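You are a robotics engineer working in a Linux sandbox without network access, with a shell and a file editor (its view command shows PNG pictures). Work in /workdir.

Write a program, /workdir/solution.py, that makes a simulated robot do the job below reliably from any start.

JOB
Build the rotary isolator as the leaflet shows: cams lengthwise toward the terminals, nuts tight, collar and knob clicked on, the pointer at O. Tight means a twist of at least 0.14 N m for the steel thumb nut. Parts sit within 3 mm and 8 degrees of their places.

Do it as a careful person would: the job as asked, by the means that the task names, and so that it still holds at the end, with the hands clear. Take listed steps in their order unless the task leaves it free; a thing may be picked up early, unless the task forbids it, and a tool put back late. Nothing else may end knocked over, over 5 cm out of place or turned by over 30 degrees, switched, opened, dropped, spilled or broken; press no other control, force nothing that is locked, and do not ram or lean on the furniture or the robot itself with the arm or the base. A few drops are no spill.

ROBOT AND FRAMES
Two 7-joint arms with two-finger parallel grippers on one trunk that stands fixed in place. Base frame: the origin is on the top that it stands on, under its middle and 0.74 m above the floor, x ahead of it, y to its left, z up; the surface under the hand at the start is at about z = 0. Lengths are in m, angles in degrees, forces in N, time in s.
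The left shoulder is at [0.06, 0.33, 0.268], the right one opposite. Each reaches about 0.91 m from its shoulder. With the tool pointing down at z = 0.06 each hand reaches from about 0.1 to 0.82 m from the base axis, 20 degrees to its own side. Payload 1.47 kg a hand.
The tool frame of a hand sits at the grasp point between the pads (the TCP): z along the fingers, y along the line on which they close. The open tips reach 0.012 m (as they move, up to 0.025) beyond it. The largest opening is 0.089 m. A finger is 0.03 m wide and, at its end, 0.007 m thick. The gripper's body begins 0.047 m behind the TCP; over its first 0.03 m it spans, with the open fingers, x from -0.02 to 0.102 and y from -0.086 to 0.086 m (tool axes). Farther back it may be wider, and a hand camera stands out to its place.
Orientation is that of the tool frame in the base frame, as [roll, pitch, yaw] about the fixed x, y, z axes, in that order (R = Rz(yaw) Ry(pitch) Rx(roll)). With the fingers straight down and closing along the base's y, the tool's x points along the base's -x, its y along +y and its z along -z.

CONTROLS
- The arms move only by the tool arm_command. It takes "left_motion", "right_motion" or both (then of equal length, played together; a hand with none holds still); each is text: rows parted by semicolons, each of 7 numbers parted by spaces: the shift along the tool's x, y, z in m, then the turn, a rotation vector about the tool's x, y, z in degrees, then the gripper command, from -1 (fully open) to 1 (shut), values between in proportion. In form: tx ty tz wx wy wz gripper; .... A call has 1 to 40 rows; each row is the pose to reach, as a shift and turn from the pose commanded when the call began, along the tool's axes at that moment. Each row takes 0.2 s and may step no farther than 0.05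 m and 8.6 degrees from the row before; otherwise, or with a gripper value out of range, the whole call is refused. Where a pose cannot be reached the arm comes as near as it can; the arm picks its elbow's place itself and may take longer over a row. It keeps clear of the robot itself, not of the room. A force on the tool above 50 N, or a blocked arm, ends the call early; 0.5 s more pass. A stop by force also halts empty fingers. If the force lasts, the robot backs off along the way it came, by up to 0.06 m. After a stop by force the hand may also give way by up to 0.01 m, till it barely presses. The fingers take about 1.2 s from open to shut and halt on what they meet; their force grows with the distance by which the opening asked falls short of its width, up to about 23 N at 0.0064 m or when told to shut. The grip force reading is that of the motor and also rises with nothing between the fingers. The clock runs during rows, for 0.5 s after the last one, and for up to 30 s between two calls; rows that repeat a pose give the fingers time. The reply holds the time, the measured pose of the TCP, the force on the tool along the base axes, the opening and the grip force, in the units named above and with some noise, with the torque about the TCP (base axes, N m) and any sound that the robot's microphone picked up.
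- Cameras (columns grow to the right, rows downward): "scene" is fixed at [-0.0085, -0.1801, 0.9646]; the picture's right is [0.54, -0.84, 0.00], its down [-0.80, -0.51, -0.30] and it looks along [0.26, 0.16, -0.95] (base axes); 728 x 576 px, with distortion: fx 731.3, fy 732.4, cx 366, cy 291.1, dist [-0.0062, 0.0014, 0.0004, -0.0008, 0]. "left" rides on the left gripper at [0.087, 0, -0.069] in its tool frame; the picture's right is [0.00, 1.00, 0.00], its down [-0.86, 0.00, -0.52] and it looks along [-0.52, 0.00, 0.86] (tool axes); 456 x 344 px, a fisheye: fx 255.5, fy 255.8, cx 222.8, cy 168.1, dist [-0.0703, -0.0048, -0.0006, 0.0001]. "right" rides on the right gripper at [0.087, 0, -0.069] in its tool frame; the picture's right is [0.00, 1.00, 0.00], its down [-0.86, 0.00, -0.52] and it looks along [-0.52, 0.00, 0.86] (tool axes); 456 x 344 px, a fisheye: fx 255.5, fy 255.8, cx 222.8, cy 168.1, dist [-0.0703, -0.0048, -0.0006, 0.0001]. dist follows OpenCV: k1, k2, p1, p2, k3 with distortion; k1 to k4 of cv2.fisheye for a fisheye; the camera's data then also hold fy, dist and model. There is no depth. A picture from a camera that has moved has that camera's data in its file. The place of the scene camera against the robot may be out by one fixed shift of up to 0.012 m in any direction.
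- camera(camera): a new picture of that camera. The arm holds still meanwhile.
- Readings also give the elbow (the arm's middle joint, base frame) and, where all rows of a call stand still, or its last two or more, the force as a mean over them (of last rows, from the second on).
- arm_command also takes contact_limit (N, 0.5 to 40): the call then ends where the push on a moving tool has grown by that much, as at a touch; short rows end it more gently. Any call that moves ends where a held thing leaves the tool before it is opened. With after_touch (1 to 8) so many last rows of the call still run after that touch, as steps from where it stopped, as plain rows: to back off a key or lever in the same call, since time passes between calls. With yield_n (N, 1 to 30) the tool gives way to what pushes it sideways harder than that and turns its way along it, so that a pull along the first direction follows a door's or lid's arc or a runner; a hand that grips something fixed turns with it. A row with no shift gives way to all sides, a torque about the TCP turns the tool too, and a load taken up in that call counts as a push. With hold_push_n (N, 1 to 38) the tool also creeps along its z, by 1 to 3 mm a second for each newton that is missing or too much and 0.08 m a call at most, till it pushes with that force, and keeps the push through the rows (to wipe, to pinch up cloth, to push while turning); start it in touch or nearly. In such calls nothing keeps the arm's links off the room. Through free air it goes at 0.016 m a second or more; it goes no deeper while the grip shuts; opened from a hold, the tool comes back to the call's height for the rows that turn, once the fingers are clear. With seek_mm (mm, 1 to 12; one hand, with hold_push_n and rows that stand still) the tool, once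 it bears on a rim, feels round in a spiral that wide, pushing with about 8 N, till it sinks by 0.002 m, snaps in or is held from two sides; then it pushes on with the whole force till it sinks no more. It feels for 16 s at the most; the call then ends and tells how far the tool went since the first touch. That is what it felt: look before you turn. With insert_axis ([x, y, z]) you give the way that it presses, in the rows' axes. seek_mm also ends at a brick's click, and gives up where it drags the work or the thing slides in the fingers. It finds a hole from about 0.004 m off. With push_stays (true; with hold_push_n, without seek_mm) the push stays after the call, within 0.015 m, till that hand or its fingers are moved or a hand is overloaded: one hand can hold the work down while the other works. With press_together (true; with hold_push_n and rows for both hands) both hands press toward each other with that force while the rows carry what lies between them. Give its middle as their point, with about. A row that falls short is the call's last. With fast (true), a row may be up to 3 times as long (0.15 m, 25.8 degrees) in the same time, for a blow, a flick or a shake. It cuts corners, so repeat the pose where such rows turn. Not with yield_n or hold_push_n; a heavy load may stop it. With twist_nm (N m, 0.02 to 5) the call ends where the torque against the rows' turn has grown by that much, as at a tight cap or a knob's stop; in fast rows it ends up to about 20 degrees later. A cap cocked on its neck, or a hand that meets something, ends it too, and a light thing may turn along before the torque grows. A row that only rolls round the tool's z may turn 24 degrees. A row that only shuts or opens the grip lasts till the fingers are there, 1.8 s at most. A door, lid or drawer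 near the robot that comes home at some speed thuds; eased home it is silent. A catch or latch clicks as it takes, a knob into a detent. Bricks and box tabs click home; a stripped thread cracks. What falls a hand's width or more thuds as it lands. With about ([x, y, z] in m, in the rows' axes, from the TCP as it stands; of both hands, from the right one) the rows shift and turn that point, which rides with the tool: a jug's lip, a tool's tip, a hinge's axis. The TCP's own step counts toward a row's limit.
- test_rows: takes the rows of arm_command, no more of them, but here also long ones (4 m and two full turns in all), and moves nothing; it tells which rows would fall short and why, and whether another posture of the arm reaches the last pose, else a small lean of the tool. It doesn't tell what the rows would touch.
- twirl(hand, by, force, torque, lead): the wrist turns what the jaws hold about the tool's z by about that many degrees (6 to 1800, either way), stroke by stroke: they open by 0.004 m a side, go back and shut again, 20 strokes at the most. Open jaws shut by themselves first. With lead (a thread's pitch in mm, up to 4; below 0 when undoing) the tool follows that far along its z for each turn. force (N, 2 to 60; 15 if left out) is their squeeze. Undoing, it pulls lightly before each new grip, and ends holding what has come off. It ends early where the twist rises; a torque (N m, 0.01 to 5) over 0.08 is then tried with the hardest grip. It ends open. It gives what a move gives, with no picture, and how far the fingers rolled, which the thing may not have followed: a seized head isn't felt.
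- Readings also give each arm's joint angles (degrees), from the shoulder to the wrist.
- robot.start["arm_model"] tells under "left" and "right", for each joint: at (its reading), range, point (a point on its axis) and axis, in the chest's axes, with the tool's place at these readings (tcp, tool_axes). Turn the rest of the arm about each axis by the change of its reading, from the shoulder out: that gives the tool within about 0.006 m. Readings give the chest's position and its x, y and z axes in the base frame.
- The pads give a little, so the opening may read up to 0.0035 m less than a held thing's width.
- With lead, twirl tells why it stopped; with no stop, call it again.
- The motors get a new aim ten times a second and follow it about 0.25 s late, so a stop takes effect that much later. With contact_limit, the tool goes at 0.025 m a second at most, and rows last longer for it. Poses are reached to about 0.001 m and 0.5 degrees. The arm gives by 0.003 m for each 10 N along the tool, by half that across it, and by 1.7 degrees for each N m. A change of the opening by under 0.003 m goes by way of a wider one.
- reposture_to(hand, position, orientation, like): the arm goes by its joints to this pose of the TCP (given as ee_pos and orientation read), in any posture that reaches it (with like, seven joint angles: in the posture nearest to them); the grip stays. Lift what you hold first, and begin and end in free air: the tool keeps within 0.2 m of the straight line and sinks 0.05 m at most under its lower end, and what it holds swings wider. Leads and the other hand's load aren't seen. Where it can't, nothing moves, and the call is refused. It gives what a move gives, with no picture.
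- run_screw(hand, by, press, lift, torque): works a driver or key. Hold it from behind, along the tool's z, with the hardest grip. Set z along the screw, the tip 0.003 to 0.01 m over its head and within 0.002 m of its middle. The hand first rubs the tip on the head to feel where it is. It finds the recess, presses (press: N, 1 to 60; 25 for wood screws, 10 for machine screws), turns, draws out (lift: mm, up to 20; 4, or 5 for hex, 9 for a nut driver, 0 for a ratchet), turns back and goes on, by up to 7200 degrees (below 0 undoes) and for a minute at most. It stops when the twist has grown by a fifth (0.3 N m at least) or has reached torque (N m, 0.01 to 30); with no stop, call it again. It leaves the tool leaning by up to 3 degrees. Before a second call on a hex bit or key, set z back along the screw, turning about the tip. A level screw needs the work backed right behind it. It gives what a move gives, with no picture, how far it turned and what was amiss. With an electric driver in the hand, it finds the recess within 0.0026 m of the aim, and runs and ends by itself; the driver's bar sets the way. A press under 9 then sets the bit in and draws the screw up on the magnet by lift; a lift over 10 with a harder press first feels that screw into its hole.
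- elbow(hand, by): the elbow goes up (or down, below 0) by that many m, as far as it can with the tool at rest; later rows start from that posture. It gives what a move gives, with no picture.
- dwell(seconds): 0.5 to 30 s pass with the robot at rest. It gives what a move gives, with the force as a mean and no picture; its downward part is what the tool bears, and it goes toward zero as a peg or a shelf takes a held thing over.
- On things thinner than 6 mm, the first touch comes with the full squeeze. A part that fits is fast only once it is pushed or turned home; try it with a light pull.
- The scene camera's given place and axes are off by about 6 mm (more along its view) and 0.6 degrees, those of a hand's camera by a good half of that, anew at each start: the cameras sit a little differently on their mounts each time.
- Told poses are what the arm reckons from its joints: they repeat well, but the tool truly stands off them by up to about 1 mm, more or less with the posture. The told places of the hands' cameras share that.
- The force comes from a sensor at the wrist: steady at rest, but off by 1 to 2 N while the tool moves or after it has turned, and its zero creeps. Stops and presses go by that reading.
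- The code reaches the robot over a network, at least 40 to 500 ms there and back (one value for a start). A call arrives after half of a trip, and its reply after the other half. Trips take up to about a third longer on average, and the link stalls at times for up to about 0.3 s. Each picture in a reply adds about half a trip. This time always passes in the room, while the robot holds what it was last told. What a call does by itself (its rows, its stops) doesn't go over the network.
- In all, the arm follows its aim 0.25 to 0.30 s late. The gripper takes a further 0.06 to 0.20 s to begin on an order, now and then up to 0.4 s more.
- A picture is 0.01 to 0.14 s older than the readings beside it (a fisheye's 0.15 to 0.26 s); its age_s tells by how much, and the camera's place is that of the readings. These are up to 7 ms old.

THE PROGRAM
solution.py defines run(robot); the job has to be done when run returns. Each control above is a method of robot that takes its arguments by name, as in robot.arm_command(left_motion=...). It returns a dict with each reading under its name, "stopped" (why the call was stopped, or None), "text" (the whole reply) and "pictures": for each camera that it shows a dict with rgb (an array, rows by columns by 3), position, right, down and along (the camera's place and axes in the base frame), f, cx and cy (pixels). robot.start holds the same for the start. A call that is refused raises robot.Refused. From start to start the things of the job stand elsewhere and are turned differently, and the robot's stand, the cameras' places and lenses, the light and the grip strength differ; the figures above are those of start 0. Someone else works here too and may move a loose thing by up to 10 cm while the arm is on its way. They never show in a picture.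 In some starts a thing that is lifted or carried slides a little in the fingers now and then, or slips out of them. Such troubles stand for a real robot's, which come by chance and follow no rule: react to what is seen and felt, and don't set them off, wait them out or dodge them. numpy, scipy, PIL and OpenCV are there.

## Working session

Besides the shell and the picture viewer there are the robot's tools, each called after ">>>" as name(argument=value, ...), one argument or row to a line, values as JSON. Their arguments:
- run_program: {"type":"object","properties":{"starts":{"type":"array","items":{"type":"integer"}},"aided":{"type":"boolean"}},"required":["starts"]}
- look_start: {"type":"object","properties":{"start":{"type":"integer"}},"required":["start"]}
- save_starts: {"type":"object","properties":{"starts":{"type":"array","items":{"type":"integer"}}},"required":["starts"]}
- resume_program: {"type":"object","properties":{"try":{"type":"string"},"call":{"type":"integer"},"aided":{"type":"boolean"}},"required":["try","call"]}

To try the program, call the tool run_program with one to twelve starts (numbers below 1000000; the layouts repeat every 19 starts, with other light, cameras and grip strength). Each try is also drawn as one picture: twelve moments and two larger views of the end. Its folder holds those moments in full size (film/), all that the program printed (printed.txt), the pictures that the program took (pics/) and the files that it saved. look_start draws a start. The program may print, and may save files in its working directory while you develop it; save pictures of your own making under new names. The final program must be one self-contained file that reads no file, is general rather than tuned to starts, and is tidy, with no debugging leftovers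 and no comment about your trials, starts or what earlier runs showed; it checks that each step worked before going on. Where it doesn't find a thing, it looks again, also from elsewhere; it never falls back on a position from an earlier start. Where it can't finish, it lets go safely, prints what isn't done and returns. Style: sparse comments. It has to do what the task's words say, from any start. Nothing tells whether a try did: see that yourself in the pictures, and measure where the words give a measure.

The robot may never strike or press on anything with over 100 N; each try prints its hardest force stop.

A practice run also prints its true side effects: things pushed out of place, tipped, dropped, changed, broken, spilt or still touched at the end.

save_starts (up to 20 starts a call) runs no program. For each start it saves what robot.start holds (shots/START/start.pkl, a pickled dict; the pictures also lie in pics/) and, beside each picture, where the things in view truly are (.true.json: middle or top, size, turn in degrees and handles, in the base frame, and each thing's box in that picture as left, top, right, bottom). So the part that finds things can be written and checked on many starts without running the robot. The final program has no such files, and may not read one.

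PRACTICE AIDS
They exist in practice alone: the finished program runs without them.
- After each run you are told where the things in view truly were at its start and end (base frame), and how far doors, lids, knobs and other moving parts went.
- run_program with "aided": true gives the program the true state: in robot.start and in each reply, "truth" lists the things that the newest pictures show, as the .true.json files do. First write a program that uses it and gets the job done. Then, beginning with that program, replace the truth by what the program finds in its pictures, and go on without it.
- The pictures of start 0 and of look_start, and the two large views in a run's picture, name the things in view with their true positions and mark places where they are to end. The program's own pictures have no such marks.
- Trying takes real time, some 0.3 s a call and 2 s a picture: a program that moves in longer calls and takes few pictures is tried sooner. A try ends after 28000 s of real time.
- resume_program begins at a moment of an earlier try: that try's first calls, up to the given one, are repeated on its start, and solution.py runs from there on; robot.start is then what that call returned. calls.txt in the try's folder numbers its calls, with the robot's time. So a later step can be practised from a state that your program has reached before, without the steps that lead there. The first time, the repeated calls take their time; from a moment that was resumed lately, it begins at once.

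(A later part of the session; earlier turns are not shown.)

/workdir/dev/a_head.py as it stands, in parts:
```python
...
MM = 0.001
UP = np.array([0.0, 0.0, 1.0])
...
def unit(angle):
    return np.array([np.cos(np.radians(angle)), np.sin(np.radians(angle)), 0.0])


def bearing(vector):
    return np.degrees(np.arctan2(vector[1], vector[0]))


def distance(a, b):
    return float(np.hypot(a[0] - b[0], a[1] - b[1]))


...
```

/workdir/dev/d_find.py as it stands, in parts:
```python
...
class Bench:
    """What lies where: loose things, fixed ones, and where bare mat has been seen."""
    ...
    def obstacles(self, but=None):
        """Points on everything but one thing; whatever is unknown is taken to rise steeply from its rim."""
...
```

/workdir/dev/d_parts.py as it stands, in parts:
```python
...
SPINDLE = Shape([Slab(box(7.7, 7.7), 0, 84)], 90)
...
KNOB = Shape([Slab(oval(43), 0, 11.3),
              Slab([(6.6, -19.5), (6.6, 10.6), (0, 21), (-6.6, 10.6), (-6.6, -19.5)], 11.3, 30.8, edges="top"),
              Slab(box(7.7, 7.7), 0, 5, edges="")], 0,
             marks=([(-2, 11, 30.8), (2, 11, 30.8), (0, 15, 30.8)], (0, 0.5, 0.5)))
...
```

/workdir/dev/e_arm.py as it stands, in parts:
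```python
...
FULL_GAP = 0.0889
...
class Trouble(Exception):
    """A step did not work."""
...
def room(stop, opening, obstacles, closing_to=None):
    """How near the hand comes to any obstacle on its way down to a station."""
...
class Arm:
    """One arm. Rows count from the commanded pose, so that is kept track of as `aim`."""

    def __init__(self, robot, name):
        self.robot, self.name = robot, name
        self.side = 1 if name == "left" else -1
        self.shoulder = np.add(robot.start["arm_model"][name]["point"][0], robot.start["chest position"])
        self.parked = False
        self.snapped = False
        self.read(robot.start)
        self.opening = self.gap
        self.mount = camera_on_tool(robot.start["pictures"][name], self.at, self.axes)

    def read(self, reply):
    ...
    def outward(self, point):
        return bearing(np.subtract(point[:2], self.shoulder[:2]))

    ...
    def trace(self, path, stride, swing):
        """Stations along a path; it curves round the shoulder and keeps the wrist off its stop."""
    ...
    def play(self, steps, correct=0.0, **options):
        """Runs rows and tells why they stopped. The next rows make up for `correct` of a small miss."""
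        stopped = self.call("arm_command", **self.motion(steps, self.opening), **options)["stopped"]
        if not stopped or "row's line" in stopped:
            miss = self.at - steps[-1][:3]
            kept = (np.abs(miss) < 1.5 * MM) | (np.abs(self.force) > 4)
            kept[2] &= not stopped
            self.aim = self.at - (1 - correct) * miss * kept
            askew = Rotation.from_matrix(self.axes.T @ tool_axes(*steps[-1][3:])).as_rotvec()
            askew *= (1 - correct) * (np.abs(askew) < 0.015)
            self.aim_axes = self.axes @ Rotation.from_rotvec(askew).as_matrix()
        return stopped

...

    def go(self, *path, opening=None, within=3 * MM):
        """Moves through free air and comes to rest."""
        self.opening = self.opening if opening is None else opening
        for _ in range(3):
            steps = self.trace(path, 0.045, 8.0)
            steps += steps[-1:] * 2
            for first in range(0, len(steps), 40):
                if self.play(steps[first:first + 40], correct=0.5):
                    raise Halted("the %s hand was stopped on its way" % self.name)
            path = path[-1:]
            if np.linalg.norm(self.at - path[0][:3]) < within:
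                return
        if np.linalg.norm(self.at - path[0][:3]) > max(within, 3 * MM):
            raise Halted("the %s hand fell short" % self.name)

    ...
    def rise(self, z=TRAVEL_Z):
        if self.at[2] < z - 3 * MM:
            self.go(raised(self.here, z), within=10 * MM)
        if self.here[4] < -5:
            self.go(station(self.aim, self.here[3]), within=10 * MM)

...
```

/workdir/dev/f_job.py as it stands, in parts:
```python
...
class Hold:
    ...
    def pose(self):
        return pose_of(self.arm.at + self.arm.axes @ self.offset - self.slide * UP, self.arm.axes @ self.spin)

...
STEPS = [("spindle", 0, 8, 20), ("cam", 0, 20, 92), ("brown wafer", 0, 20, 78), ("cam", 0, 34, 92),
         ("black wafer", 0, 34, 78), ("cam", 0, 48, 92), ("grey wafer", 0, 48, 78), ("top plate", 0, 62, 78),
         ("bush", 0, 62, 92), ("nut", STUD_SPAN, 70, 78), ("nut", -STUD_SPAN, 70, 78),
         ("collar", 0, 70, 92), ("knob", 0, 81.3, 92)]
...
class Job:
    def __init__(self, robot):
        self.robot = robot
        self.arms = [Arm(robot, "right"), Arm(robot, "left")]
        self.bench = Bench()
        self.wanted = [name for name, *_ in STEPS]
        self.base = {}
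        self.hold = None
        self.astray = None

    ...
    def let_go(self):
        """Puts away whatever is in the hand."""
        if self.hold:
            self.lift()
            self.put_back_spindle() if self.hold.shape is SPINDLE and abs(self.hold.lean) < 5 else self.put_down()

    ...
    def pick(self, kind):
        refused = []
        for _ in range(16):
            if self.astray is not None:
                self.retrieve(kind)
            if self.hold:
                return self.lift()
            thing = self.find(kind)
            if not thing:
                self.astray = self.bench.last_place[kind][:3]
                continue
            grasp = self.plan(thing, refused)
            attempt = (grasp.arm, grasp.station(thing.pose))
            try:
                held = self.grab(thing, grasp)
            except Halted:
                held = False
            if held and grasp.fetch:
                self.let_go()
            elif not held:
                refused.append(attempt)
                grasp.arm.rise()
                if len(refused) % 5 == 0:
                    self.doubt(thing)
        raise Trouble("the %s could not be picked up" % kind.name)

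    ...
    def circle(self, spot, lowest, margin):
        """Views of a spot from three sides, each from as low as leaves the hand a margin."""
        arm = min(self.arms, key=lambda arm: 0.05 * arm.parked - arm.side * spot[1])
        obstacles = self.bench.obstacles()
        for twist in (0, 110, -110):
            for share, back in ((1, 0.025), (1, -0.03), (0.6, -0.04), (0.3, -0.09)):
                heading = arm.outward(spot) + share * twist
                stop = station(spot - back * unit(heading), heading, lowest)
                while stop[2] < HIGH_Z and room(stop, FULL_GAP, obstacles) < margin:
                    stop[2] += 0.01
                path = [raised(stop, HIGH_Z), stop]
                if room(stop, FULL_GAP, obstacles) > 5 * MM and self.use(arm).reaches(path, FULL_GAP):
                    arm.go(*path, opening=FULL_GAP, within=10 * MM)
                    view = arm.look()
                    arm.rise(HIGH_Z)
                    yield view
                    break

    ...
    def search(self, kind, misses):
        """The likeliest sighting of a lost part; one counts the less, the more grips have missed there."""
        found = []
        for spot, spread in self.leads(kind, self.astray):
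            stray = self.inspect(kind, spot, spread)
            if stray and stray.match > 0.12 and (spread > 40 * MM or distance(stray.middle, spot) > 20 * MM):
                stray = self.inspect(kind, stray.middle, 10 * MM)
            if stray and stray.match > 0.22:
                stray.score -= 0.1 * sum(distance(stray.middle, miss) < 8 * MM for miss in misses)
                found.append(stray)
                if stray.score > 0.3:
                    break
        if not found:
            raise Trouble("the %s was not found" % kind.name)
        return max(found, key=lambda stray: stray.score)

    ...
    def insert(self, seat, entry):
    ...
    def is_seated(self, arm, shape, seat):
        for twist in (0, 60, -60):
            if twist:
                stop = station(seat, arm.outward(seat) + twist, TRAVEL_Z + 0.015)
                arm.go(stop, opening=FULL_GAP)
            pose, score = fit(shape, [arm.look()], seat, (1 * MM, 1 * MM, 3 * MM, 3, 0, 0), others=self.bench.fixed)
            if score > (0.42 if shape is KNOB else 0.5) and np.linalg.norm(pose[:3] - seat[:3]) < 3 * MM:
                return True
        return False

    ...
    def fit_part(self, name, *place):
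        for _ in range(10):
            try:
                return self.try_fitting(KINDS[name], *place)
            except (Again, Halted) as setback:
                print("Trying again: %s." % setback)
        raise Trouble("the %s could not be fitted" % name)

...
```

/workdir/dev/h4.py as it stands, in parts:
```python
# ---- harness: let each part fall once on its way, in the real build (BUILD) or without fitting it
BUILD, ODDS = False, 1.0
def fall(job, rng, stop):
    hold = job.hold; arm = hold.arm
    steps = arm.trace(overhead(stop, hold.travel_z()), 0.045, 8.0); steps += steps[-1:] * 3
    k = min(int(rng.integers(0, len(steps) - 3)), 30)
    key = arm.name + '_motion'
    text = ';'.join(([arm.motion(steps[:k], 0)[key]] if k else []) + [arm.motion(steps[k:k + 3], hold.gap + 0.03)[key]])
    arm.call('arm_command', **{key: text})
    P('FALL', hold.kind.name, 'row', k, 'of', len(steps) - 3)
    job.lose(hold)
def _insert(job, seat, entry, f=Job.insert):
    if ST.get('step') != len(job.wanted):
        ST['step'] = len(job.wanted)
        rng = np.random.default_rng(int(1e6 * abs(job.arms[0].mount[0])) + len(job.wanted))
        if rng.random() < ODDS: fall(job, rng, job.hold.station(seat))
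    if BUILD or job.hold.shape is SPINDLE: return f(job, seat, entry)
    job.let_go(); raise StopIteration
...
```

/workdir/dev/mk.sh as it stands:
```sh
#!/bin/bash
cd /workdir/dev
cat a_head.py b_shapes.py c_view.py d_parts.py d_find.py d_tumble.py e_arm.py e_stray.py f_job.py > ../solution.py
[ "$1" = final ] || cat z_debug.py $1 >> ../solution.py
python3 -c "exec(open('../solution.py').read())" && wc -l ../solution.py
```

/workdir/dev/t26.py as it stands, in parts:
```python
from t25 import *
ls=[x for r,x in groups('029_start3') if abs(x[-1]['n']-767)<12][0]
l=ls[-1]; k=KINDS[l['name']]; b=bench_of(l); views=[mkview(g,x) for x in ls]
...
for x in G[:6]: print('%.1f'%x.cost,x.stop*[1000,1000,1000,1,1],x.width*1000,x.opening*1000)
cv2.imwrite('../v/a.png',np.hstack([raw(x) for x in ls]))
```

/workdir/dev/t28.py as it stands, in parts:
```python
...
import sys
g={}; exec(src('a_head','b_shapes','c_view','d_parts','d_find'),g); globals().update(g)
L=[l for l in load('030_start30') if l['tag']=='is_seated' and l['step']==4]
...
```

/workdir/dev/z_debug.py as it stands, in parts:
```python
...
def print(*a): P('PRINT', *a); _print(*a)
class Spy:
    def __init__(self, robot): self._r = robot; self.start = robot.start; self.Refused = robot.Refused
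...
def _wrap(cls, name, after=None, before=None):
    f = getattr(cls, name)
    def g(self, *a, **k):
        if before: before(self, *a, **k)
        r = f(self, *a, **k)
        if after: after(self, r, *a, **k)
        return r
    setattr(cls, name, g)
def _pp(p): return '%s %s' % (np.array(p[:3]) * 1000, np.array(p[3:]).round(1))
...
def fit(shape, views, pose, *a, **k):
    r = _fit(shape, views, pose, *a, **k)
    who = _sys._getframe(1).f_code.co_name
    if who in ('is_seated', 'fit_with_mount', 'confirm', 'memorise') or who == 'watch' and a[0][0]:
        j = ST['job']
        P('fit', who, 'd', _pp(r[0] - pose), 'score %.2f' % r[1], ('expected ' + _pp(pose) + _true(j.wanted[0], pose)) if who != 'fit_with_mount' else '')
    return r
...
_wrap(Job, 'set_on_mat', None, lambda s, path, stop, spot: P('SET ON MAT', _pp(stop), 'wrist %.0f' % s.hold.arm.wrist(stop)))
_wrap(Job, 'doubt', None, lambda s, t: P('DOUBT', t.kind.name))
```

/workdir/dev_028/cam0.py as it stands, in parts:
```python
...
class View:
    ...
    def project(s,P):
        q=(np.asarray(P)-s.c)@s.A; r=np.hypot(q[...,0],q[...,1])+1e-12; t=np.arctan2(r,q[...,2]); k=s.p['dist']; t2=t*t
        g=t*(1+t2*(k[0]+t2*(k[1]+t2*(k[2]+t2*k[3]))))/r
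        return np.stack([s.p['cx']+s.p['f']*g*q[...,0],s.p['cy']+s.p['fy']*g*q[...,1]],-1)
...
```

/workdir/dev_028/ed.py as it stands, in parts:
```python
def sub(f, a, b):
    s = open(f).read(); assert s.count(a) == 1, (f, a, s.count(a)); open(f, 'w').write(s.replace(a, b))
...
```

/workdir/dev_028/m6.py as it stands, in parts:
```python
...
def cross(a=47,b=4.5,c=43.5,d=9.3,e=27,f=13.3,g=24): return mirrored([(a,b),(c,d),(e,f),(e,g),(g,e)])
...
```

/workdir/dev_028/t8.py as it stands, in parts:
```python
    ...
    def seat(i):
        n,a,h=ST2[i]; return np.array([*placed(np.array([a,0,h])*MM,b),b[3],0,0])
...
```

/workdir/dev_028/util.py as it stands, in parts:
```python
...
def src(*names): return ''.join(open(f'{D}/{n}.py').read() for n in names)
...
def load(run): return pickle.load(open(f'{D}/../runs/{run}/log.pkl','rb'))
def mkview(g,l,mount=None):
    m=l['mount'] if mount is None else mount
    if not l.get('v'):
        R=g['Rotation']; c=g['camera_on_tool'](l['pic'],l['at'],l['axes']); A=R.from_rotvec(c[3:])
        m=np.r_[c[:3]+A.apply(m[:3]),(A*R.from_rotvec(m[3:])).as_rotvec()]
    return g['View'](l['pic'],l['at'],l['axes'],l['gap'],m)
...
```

View /workdir/v/a.png

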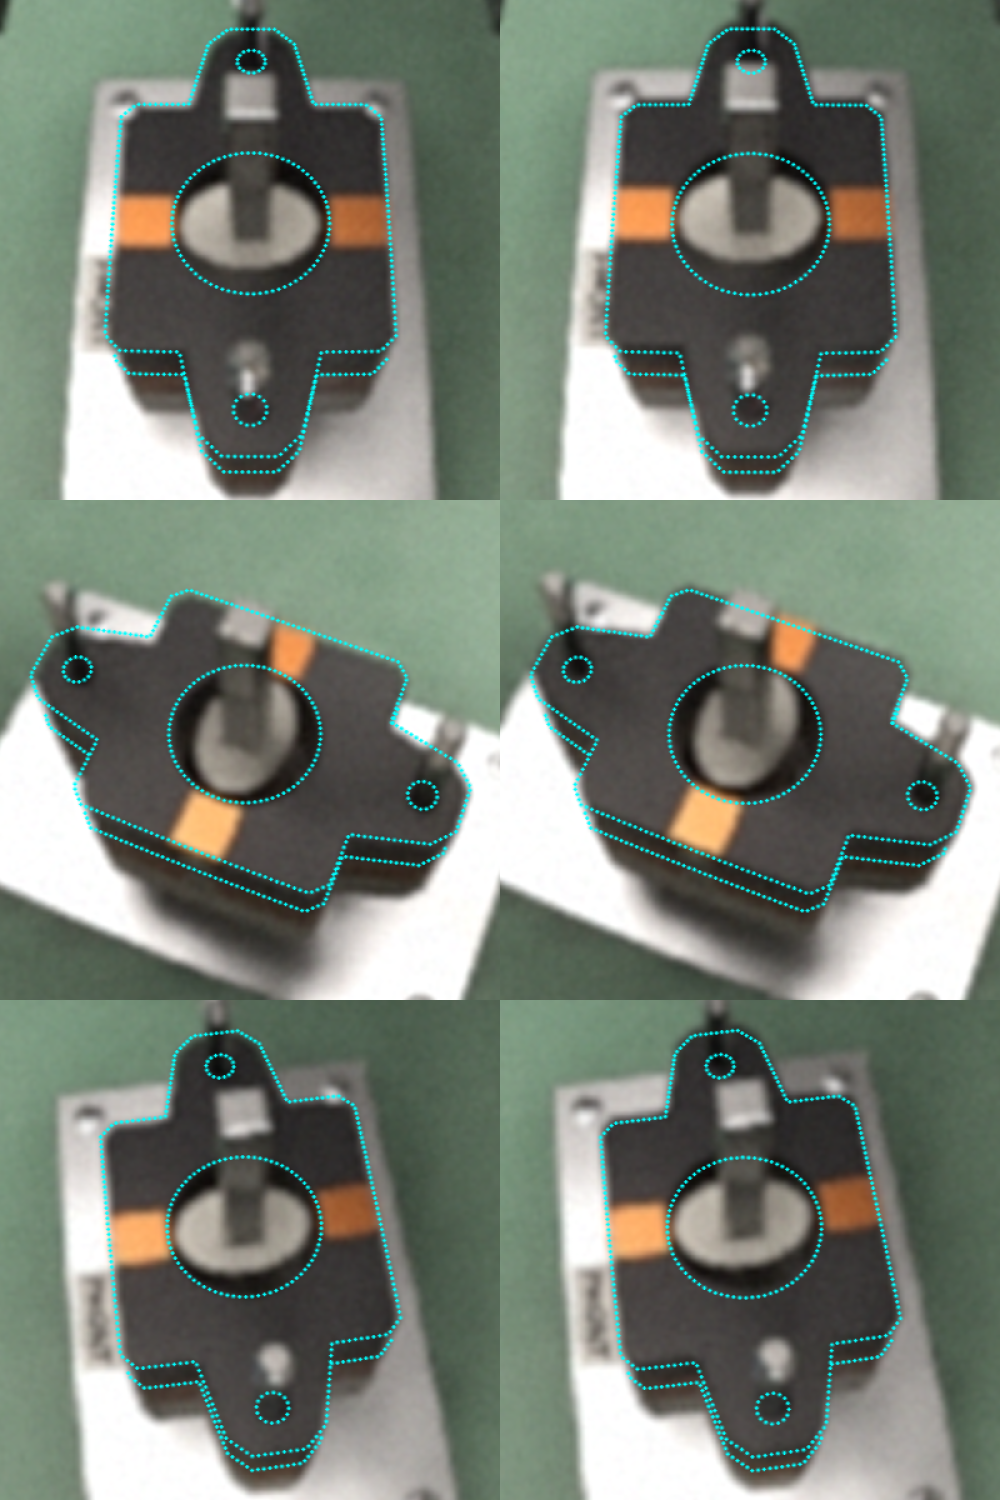

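```bash
cd /workdir/runs; cat > ../dev/t29.py <<'EOF'
import re,glob,sys,collections,numpy as np
D=collections.defaultdict(list)
for f in sum([glob.glob('../runs/%s*/out.txt'%r) for r in sys.argv[1:]],[]):
    step=None
    for l in open(f):
        m=re.search(r'======== step (\d+) (.*)',l)
        if m: step=m.group(2)
        m=re.search(r'fit is_seated d \[(.*?)\] \[.*?\] score ([\d.]+)',l)
        if m: D[step].append([*map(float,m.group(1).split()),float(m.group(2))])
np.set_printoptions(precision=2,suppress=True,linewidth=200)
for k,v in D.items():
    v=np.array(v); print('%-12s n %3d  xy max %.1f  dz'%(k,len(v),np.hypot(v[:,0],v[:,1]).max()),np.percentile(v[:,2],[0,5,50,95,100]),'score',np.sort(v[:,3])[:6],np.median(v[:,3]))
EOF
cd ../dev; python3 t29.py 019 025 027 030
cat > t30.py <<'EOF'
from util import *
import sys
g={}; exec(src('a_head','b_shapes','c_view','d_parts','d_find'),g); globals().update(g)
ims=[]
for run in ['030_start35','029_start0','029_start3','029_start12','029_start16']:
    L=[l for l in load(run) if l.get('name')=='spindle' and l['tag']=='inspect' and l['found'][2]>0.9]
    for l in L[-3:]:
        v=mkview(g,l); mid,spin,_=l['found']
        t=[t for t in l['truth'] if 'spindle' in t['name']][0]
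        u,w=np.meshgrid(np.arange(-52,52,.1),np.arange(-9,9,.1))
        ax=spin[:,0]*[1,1,0]; ax/=np.linalg.norm(ax); 
        P=mid*[1,1,0]+[0,0,.0077]+u[...,None]*MM*ax+w[...,None]*MM*np.cross(UP,ax)
        im=cv2.remap(np.ascontiguousarray(l['pic']['rgb'][...,::-1]),np.float32(v.project(P)),None,cv2.INTER_CUBIC)
        cv2.putText(im,'%s ax %.0f'%(run,bearing(ax)),(5,15),0,.5,(0,0,255)); ims.append(im)
    print(run,t)
cv2.imwrite('../v/a.png',np.vstack(ims[:9]))
EOF
python3 t30.py
```

```text
spindle      n  30  xy max 0.7  dz [-1.2  -0.6  -0.1   1.06  1.3 ] score [0.11 0.14 0.35 0.52 0.55 0.6 ] 0.655
cam          n  79  xy max 1.1  dz [-1.7  -1.11  0.    0.91  1.2 ] score [0.52 0.6  0.6  0.64 0.66 0.66] 0.74
brown wafer  n  27  xy max 1.3  dz [-2.7  -2.7  -1.8  -0.82 -0.6 ] score [0.78 0.79 0.79 0.81 0.82 0.82] 0.84
black wafer  n  31  xy max 1.5  dz [-3.7 -3.5 -2.1 -1.2 -1.1] score [0.59 0.7  0.71 0.74 0.74 0.75] 0.77
grey wafer   n  24  xy max 1.0  dz [-1.3  -1.2  -0.8  -0.03  0.  ] score [0.77 0.78 0.79 0.79 0.8  0.8 ] 0.82
top plate    n  24  xy max 1.0  dz [-1.5  -1.5  -0.6   0.08  0.2 ] score [0.6  0.66 0.67 0.67 0.67 0.68] 0.72
bush         n  23  xy max 0.9  dz [-1.2  -0.39  0.4   0.98  1.3 ] score [0.74 0.74 0.76 0.76 0.76 0.79] 0.82
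nut          n  44  xy max 0.8  dz [-0.6  -0.47  0.3   1.    1.3 ] score [0.57 0.63 0.66 0.69 0.69 0.71] 0.84
collar       n  22  xy max 1.2  dz [0.   0.21 0.6  1.3  1.3 ] score [0.63 0.63 0.65 0.65 0.66 0.66] 0.7
knob         n  22  xy max 2.2  dz [0.   0.   0.65 1.98 2.3 ] score [0.49 0.55 0.57 0.61 0.61 0.61] 0.63
030_start35 {'name': 'square spindle', 'centre': [0.305, 0.355, 0.004], 'size': [0.008, 0.008, 0.084], 'yaw': 96.0, 'tilt': 90, 'foot_top_z': [0.0, 0.008]}
029_start0 {'name': 'square spindle', 'centre': [0.175, 0.035, 0.004], 'size': [0.008, 0.008, 0.084], 'yaw': 163.0, 'tilt': 90, 'foot_top_z': [0.0, 0.008]}
029_start3 {'name': 'square spindle', 'centre': [0.426, 0.339, 0.004], 'size': [0.008, 0.008, 0.084], 'yaw': 92.0, 'tilt': 90, 'foot_top_z': [0.0, 0.008]}
029_start12 {'name': 'square spindle', 'centre': [0.32, -0.129, 0.004], 'size': [0.008, 0.008, 0.084], 'yaw': 127.0, 'tilt': 90, 'foot_top_z': [0.0, 0.008]}
029_start16 {'name': 'square spindle', 'centre': [0.156, 0.064, 0.004], 'size': [0.008, 0.008, 0.084], 'yaw': -160.0, 'tilt': 90, 'foot_top_z': [0.0, 0.008]}
```

View /workdir/v/a.png

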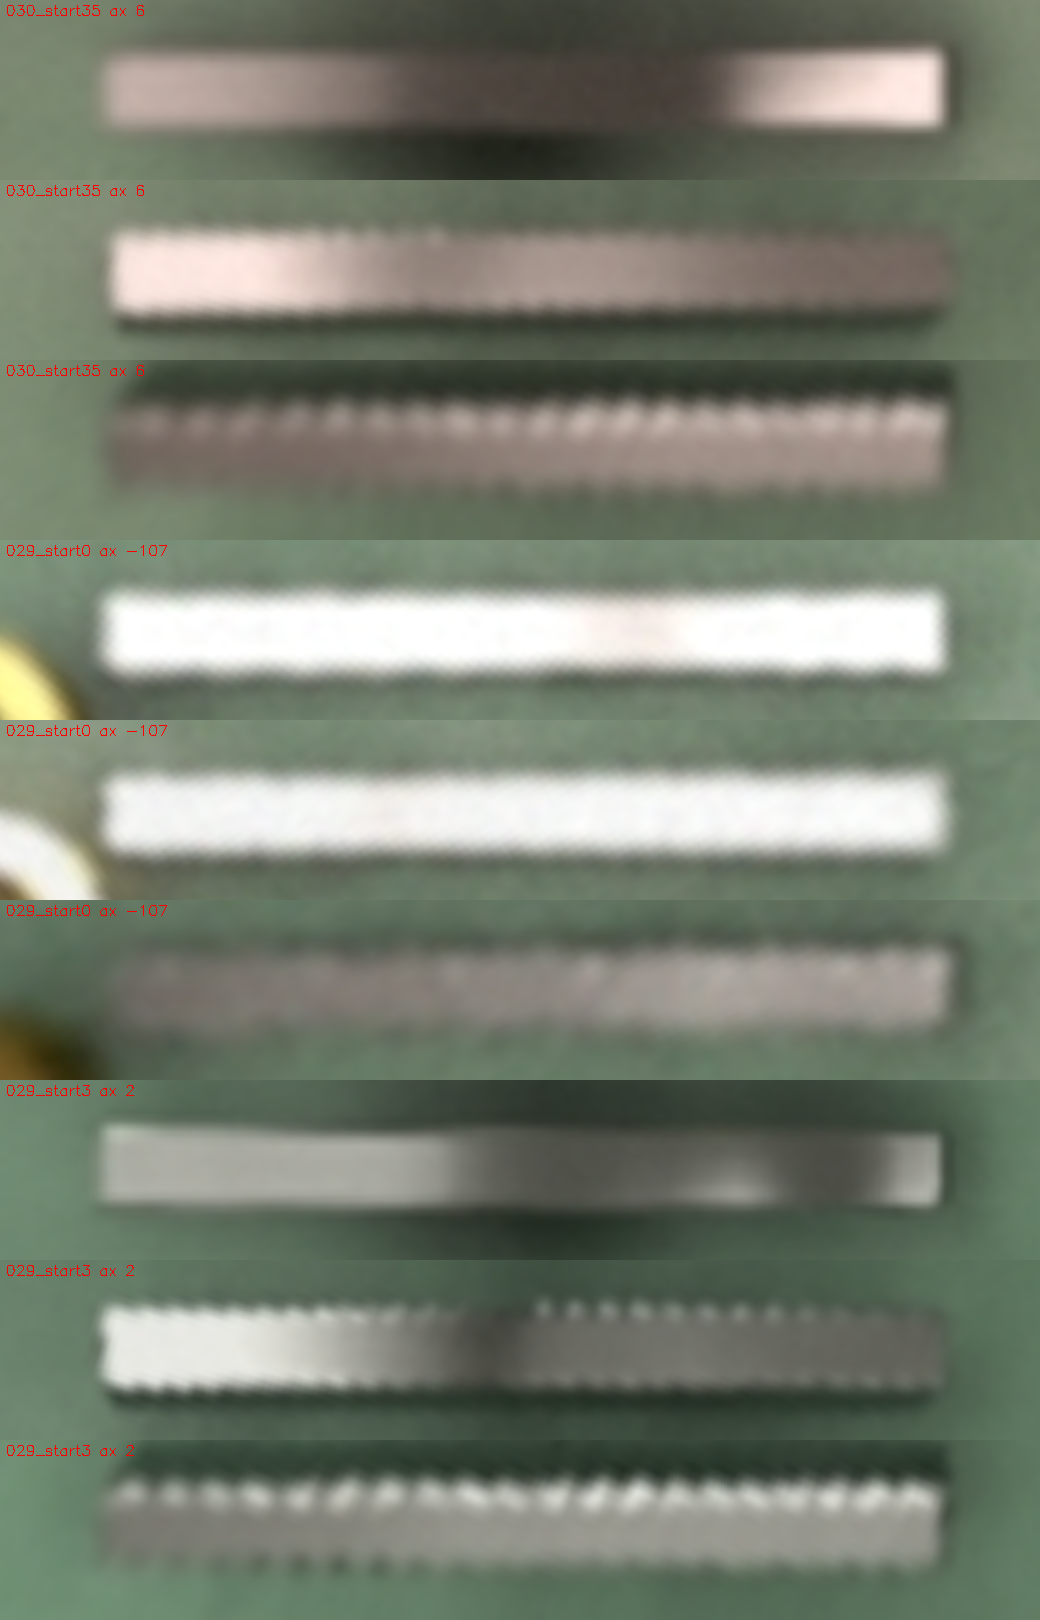

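```bash
cd /workdir/runs; for f in 018*/out.txt 019*/out.txt 025*/out.txt 027*/out.txt 030*/out.txt; do awk -v f=$f '/^\[[0-9]+ [0-9]+\] base /{b=$0; sub(/.*base [a-z]+ /,"",b); b=substr(b,1,16)} /======== step/{s=$5" "$6" "$7} / take /{t=$0; sub(/.*take [a-z ]+/,"",t); t=substr(t,1,14)} /left the tool/{x=$0; sub(/ F .*stopped in/," ",x); sub(/\(.*/,"",x); print substr(f,1,12), s, "base",b, "from",t, x}' $f; done | cut -c1-200; for s in 25 27 34; do grep -h "AFTER DROP\|INSPECT\|STRAY\|SEIZE\|AT REST" 030_start$s/out.txt | cut -c1-200; done; grep -h "end;" 030*/out.txt
```

```text
018_start1/o 9 nut  base [324.7  20.    0 from [ 359.5 -159.4 [388 581] arm_c {} at [ 360.2 -158.5  145.1] part z 115.8  row 5 
018_start2/o 7 top plate base [324.1 120.8   0 from [188.6 126.2   [228 407] arm_c {} at [321.2 117.  146. ] part z 121.6  row 6 
018_start2/o 11 collar  base [324.1 120.8   0 from [200.  113.5   [437 1058] arm_c {} at [200.  114.  144.8] part z 120.0  row 5 
018_start4/o 12 knob  base [325.4 -29.6   0 from [210.8 -65.7   [417 1020] arm_c {} at [273.6 -39.6 151.6] part z 111.8  row 9 
018_start7/o 5 cam  base [324.7  70.2   0 from [199.9 -10.    [244 357] arm_c {} at [298.4  57.1 145. ] part z 115.4  row 9 
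019_start12/ 9 nut  base [325.2  19.7   0 from [ 323.5 -307.5 [277 596] arm_c {} at [324.5 -18.4 112.1]   row 2 
019_start9/o 11 collar  base [274.9  69.9   0 from [ 363.4 -158.2 [362 1164] arm_c {} at [ 363.3 -158.   144.8] part z 120.1  row 5 
027_start1/o 6 grey wafer base [324.8  20.3   0 from [233.  -12.6   [224 362] arm_c {} at [202.6 -14.3 145.6] part z 118.5  row 5 
027_start18/ 6 grey wafer base [325.1 120.1   0 from [341.  291.9   [197 336] arm_c {} at [341.3 292.2 144.4] part z 117.4  row 5 
027_start2/o 2 brown wafer base [323.8 120.6   0 from [432.9 336.7   [109 198] arm_c {} at [398.  219.8 144.3] part z 117.0  row 7 
027_start2/o 8 bush  base [323.8 120.6   0 from [170.3  25.4   [286 485] arm_c {} at [170.6  26.  145.7] part z 111.8  row 5 
030_start25/ 4 black wafer base [275.2 -29.5   0 from [349.1 129.9   [217 377] arm_c {} at [348.5 129.9 145.3] part z 118.1  row 5 
030_start27/ 6 grey wafer base [324.8 -30.    0 from [283.  127.4   [235 405] arm_c {} at [282.9 127.  144.5] part z 117.1  row 5 
030_start27/ 10 nut  base [324.8 -30.    0 from [ 359.  -164.2 [412 740] arm_c {} at [331.4  -8.3 144.7] part z 114.8  row 9 
030_start30/ 4 black wafer base [324.7 119.7   0 from [290.  430.1   [912 1670] arm_c {} at [ 570.4 -121.2  170.9] part z 145.7  row 10 
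030_start34/ 3 cam  base [224.8 -30.6   0 from [ 93.7 -67.1   [160 269] arm_c {} at [ 330.8 -239.4  143.4] part z 112.8  row 16 
030_start35/ 0 spindle  base [324.7 119.6   0 from [414.5   5.4   [71 113] arm_c {} at [324.4 120.1 181.9] part z 111.6  row 6 
[224 386] AFTER DROP truth [361. 134.] z[0.0, 0.014] yaw 138.0 tilt 0
[238 409] INSPECT black wafer [377.7 118.9  10. ] spread 39 -> [361.2 133.7   7.3] tilt 1 match 1.03 score 1.03 mat 1 views 3 z [116, 116, 116] truth d [-0.2  0.3 -0.3] tilt 0
[252 439] INSPECT black wafer [361.2 133.7   7.3] spread 10 -> [360.8 133.7   7. ] tilt 0 match 1.09 score 1.09 mat 1 views 3 z [116, 116, 115] truth d [ 0.2  0.3 -0. ] tilt 0
[252 439] AT REST [360.8 133.4   0. ] [138.6   0.    0. ]
[242 414] AFTER DROP truth [285. 146.] z[0.0, 0.014] yaw -56.0 tilt 0
[256 438] INSPECT grey wafer [287.  144.8  10. ] spread 39 -> [285.4 146.    6.9] tilt 0 match 1.08 score 1.08 mat 1 views 3 z [116, 116, 115] truth d [-0.4  0.   0.1] tilt 0
[256 438] AT REST [285.3 146.3   0. ] [124.4   0.    0. ]
[419 748] AFTER DROP truth [325. -68.] z[0.07, 0.084] yaw 149.0 tilt 0
[424 754] INSPECT nut [670.4  16.7  10. ] spread 22 -> None truth d [-345.4  -84.7   67. ] tilt 0
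[431 769] INSPECT nut [584.5 126.2  10. ] spread 22 -> [558.6 105.5  11.6] tilt 93 match 0.20 score -0.46 mat 1 views 2 z [231, 231] truth d [-233.6 -173.5   65.4] tilt 0
[437 783] INSPECT nut [558.6 105.5  11.6] spread 10 -> [548.  126.4  11.7] tilt 73 match 0.53 score -0.12 mat 1 views 2 z [231, 231] truth d [-223.  -194.4   65.3] tilt 0
[456 825] INSPECT nut [332.2  -9.3 114.7] spread 45 -> [291.6 -26.9  12.8] tilt 94 match 0.25 score 0.25 mat 0 views 3 z [135, 125, 125] truth d [ 33.4 -41.1  64.2] tilt 0
[470 856] INSPECT nut [291.6 -26.9  12.8] spread 10 -> [291.2 -17.4  21.7] tilt 109 match 0.26 score 0.26 mat 0 views 3 z [120, 130, 131] truth d [ 33.8 -50.6  55.3] tilt 0
[484 884] INSPECT nut [324.8 -30.    0. ] spread 75 -> [291.  -27.5  15.5] tilt 98 match 0.22 score 0.22 mat 0 views 3 z [125, 125, 125] truth d [ 34.  -40.5  61.5] tilt 0
[498 920] INSPECT nut [291.  -27.5  15.5] spread 10 -> [290.6 -28.1  20.5] tilt 75 match 0.24 score 0.24 mat 0 views 3 z [120, 130, 130] truth d [ 34.4 -39.9  56.5] tilt 0
[515 958] INSPECT nut [ 355.9 -214.    10. ] spread 22 -> [ 354.1 -216.     7.8] tilt 2 match 0.71 score 0.71 mat 1 views 3 z [60, 61, 61] truth d [-0.1 -0.  -0.8] tilt 0
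[515 958] AT REST [ 353.5 -215.     0. ] [0. 0. 0.]
[167 276] AFTER DROP truth [ 279. -161.] z[0.0, 0.014] yaw 144.0 tilt 0
[181 298] INSPECT cam [ 278.1 -162.1   10. ] spread 23 -> [ 278.9 -161.6    7.1] tilt 2 match 0.93 score 0.93 mat 1 views 3 z [65, 64, 64] truth d [ 0.1  0.6 -0.1] tilt 0
[181 298] AT REST [ 279.2 -161.7    0. ] [144.4   0.    0. ]
[580 1052] end; real 1811 s, 114 pictures
[495 841] end; real 1597 s, 98 pictures
[632 1190] end; real 2174 s, 128 pictures
[495 833] end; real 1517 s, 99 pictures
[483 772] end; real 1459 s, 94 pictures
[1094 1981] end; real 3179 s, 261 pictures
[438 699] end; real 1336 s, 86 pictures
[509 944] end; real 1744 s, 100 pictures
[538 840] end; real 1643 s, 107 pictures
[588 982] end; real 1838 s, 113 pictures
[775 1288] end; real 2612 s, 137 pictures
[512 878] end; real 1560 s, 99 pictures
```

```bash
cd /workdir/dev; export OMP_NUM_THREADS=1 OPENBLAS_NUM_THREADS=1; cat > t31.py <<'EOF'
from util import *
import sys,glob,collections
g={}; exec(src('a_head','b_shapes','c_view','d_parts','d_find','d_tumble','e_arm','e_stray','f_job'),g); globals().update(g)
np.set_printoptions(precision=2,suppress=True,linewidth=200)
def one(run):
    L=load(run); S=[pickle.loads(s) for s in pickle.load(open('../runs/%s/snaps.pkl'%run,'rb'))]; out=[]
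    for k in range(1,len(S)-1):
        fixed=[(g[n],p) for n,p in S[k]['fixed']]; shape,seat=[(g[n],p) for n,p in S[k+1]['fixed']][-1]
        for tag,st in (('missing',k-1),('there',k)):
            ls=[l for l in L if l['tag']=='is_seated' and l['step']==st]
            if not ls: continue
            v=mkview(g,ls[-1])
            p,sc=fit(shape,[v],seat,(1*MM,1*MM,3*MM,3,0,0),others=fixed)
            out.append((k,tag,sc,(p-seat)[2]*1000,distance(p,seat)*1000))
    return out
if __name__=='__main__':
    from multiprocessing import Pool
    runs=[f.split('/')[2] for r in sys.argv[1:] for f in glob.glob('../runs/%s*/snaps.pkl'%r)]
    with Pool(2) as P: R=sum(P.map(one,runs),[])
    for k in range(1,12):
        for tag in ('there','missing'):
            v=np.array([r[2:] for r in R if r[:2]==(k,tag)])
            print('%-12s %-8s n %2d score'%(STEPS[k][0],tag,len(v)),np.percentile(v[:,0],[0,10,50,90,100]),'dz',np.percentile(v[:,1],[0,10,50,90,100]),'xy',np.percentile(v[:,2],[0,50,100]))
EOF
python3 t31.py 027 030
```

```text
cam          there    n 19 score [0.52 0.66 0.71 0.75 0.8 ] dz [-1.7  -1.16 -0.74 -0.22 -0.02] xy [0.08 0.26 0.65]
cam          missing  n 19 score [0.18 0.2  0.33 0.4  0.42] dz [-4.02 -2.81 -1.74 -1.15 -0.75] xy [0.36 0.48 1.19]
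brown wafer  there    n 19 score [0.78 0.79 0.84 0.86 0.87] dz [-2.71 -2.65 -1.83 -1.2  -0.72] xy [0.12 0.52 1.  ]
brown wafer  missing  n 19 score [0.09 0.1  0.16 0.23 0.24] dz [-5.52 -4.8  -3.68 -1.57 -0.99] xy [0.19 0.57 1.22]
cam          there    n 19 score [0.68 0.7  0.78 0.82 0.86] dz [-0.77 -0.07  0.27  0.83  0.91] xy [0.3  0.66 1.12]
cam          missing  n 19 score [0.31 0.35 0.38 0.41 0.45] dz [-3.53 -3.45 -2.09 -1.32 -0.59] xy [0.14 0.39 0.88]
black wafer  there    n 18 score [0.7  0.75 0.78 0.82 0.84] dz [-2.79 -2.63 -2.05 -1.21 -1.08] xy [0.28 0.7  1.42]
black wafer  missing  n 18 score [0.11 0.13 0.15 0.17 0.17] dz [-0.73 -0.46  0.22  0.68  2.26] xy [0.06 0.3  0.56]
cam          there    n 17 score [0.67 0.69 0.74 0.77 0.78] dz [-0.39 -0.24  0.23  1.    1.14] xy [0.28 0.56 0.89]
cam          missing  n 17 score [0.25 0.27 0.31 0.38 0.45] dz [-3.6  -3.12 -1.38 -0.76  0.01] xy [0.07 0.48 0.97]
grey wafer   there    n 16 score [0.77 0.8  0.82 0.85 0.86] dz [-1.21 -1.12 -0.79 -0.17 -0.01] xy [0.13 0.46 0.99]
grey wafer   missing  n 16 score [0.13 0.15 0.2  0.23 0.24] dz [-1.19 -1.08 -0.34  0.63  1.36] xy [0.08 0.53 1.36]
top plate    there    n 16 score [0.66 0.67 0.74 0.8  0.81] dz [-1.49 -1.48 -0.78 -0.07 -0.04] xy [0.14 0.48 0.84]
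top plate    missing  n 16 score [0.24 0.28 0.34 0.37 0.38] dz [-2.81 -1.97 -0.34  2.89  4.62] xy [0.43 1.32 2.16]
bush         there    n 15 score [0.74 0.76 0.82 0.88 0.91] dz [-1.15 -0.36  0.37  0.83  1.3 ] xy [0.05 0.47 0.91]
bush         missing  n 15 score [0.22 0.23 0.26 0.3  0.32] dz [-1.61 -1.37 -0.53  0.31  0.43] xy [0.   0.33 0.78]
nut          there    n 15 score [0.71 0.74 0.86 0.93 0.93] dz [-0.6  -0.44  0.2   0.91  1.29] xy [0.08 0.39 0.8 ]
nut          missing  n 15 score [0.06 0.08 0.23 0.38 0.39] dz [-2.3  -2.04 -1.44  0.14  1.02] xy [0.04 0.44 1.03]
nut          there    n 15 score [0.57 0.64 0.78 0.87 0.87] dz [-0.61 -0.34  0.34  0.74  0.94] xy [0.04 0.33 0.64]
nut          missing  n 15 score [0.05 0.08 0.18 0.26 0.32] dz [-2.43 -1.86 -0.64  0.29  0.64] xy [0.01 0.44 0.83]
collar       there    n 15 score [0.65 0.66 0.7  0.74 0.75] dz [-0.01  0.33  0.56  1.22  1.33] xy [0.11 0.46 1.23]
collar       missing  n 15 score [0.2  0.2  0.22 0.27 0.29] dz [-1.41 -1.29 -0.86 -0.18  0.14] xy [0.26 0.54 1.45]
```

```bash
cd /workdir/dev; cat > /tmp/e2.py <<'EOF'
import sys; sys.path.insert(0,'/workdir/dev')
from ed import *
F='f_job.py'
sub(F,'''            if score > (0.42 if shape is KNOB else 0.5) and np.linalg.norm(pose[:3] - seat[:3]) < 3 * MM:
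''','''            # Glare makes a dark part look smaller, and so lower, than it is.
            if score > (0.42 if shape is KNOB else 0.5) and distance(pose, seat) < 3 * MM and -6 * MM < (pose - seat)[2] < 3 * MM:
''')
sub(F,'''            if stray and stray.match > 0.22:
                stray.score -= 0.1 * sum(distance(stray.middle, miss) < 8 * MM for miss in misses)
                found.append(stray)
''','''            if stray and stray.match > 0.22 and stray.score > 0.14:
                stray.score -= 0.1 * sum(distance(stray.middle, miss) < 8 * MM for miss in misses)
                found.append(stray)
''')
sub(F,'''        self.arms = [Arm(robot, "right"), Arm(robot, "left")]
        self.bench = Bench()
''','''        self.bench = Bench()
        self.arms = [Arm(robot, name, self.bench) for name in ("right", "left")]
''')
sub(F,'''        self.let_go()
        self.pick(kind)
''','''        self.let_go()
        for arm in self.arms:
            arm.rise()
        self.pick(kind)
''')
sub(F,'''                print("Trying again: %s." % setback)
''','''                if sum(arm.knocks for arm in self.arms) > 1:
                    raise Trouble("the hands keep meeting something")
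                print("Trying again: %s." % setback)
''')
sub(F,"room(stop, FULL_GAP, obstacles) > 5 * MM and self.use","room(stop, FULL_GAP, obstacles) > 15 * MM and self.use")
A='e_arm.py'
sub(A,'''    def __init__(self, robot, name):
        self.robot, self.name = robot, name
''','''    def __init__(self, robot, name, bench):
        self.robot, self.name, self.bench = robot, name, bench
''')
sub(A,'''        self.snapped = False
        self.read''','''        self.snapped = False
        self.knocks = 0
        self.read''')
sub(A,'''        if not stopped or "row's line" in stopped:
''','''        self.knocks += "passed its limit" in (stopped or "")
        if not stopped or "row's line" in stopped:
''')
sub(A,'''    def go(self, *path, opening=None, within=3 * MM):
        """Moves through free air and comes to rest."""
        self.opening = self.opening if opening is None else opening
''','''    def detour(self, goal):
        """Stations nearer the shoulder to go by, if the direct way passes close to what stands at the back."""
        tall = self.bench.obstacles()
        tall = tall[(tall[:, 0] > 0.38) & (tall[:, 2] > 0.1)]
        spare = [room(stop, FULL_GAP, tall) for stop in [self.here] + self.trace([goal], 0.03, 12.0)]
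        if min(spare) >= min(0.03, spare[0] - 3 * MM, spare[-1] - 3 * MM):
            return ()
        return tuple(stop - [*(np.clip(distance(stop, self.shoulder) - 0.3, 0, 0.16) * unit(self.outward(stop))), 0, 0]
                     for stop in (self.here, goal))

    def go(self, *path, opening=None, within=3 * MM):
        """Moves through free air and comes to rest."""
        self.opening = self.opening if opening is None else opening
        path = self.detour(path[0]) + path
''')
sub('z_debug.py',"_wrap(Job, 'doubt'","_wrap(Arm, 'detour', lambda s, r, g: r and P('DETOUR', s.name, _pp(s.here), '->', _pp(g)))\n_wrap(Job, 'doubt'")
s=open('h4.py').read()
s=s.replace("BUILD, ODDS = False, 1.0","BUILD, ODDS = True, 0.35")
s=s.replace("    k = min(int(rng.integers(0, len(steps) - 3)), 30)\n","    k = min(int(rng.integers(max(0, len(steps) - 5), len(steps) - 2)), 36)\n    steps += steps[-1:] * 3\n")
s=s.replace("if rng.random() < ODDS:","if rng.random() < ODDS and job.hold.shape is not SPINDLE:")
open('h5.py','w').write(s)
EOF
python3 /tmp/e2.py; cat h5.py; ./mk.sh h5.py
```

```text
# ---- harness: let each part fall once on its way, in the real build (BUILD) or without fitting it
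BUILD, ODDS = True, 0.35
def fall(job, rng, stop):
    hold = job.hold; arm = hold.arm
    steps = arm.trace(overhead(stop, hold.travel_z()), 0.045, 8.0); steps += steps[-1:] * 3
    k = min(int(rng.integers(max(0, len(steps) - 5), len(steps) - 2)), 36)
    steps += steps[-1:] * 3
    key = arm.name + '_motion'
    text = ';'.join(([arm.motion(steps[:k], 0)[key]] if k else []) + [arm.motion(steps[k:k + 3], hold.gap + 0.03)[key]])
    arm.call('arm_command', **{key: text})
    P('FALL', hold.kind.name, 'row', k, 'of', len(steps) - 3)
    job.lose(hold)
def _insert(job, seat, entry, f=Job.insert):
    if ST.get('step') != len(job.wanted):
        ST['step'] = len(job.wanted)
        rng = np.random.default_rng(int(1e6 * abs(job.arms[0].mount[0])) + len(job.wanted))
        if rng.random() < ODDS and job.hold.shape is not SPINDLE: fall(job, rng, job.hold.station(seat))
    if BUILD or job.hold.shape is SPINDLE: return f(job, seat, entry)
    job.let_go(); raise StopIteration
Job.insert = _insert
def _build(job):
    job.survey()
    order = [0, 9, 12, 1, 8, 11, 10, 2, 3, 7]
    for i in order:
        name = STEPS[i][0]
        try: job.fit_part(*STEPS[i]); print('OK', name)
        except StopIteration: print('OK', name)
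        except (Trouble, job.robot.Refused) as e:
            print('FAILED', name, e)
            job.clear_hands(); job.hold = job.astray = None
        job.wanted.append(name)
if not BUILD: Job.build = _build
1899 ../solution.py
```

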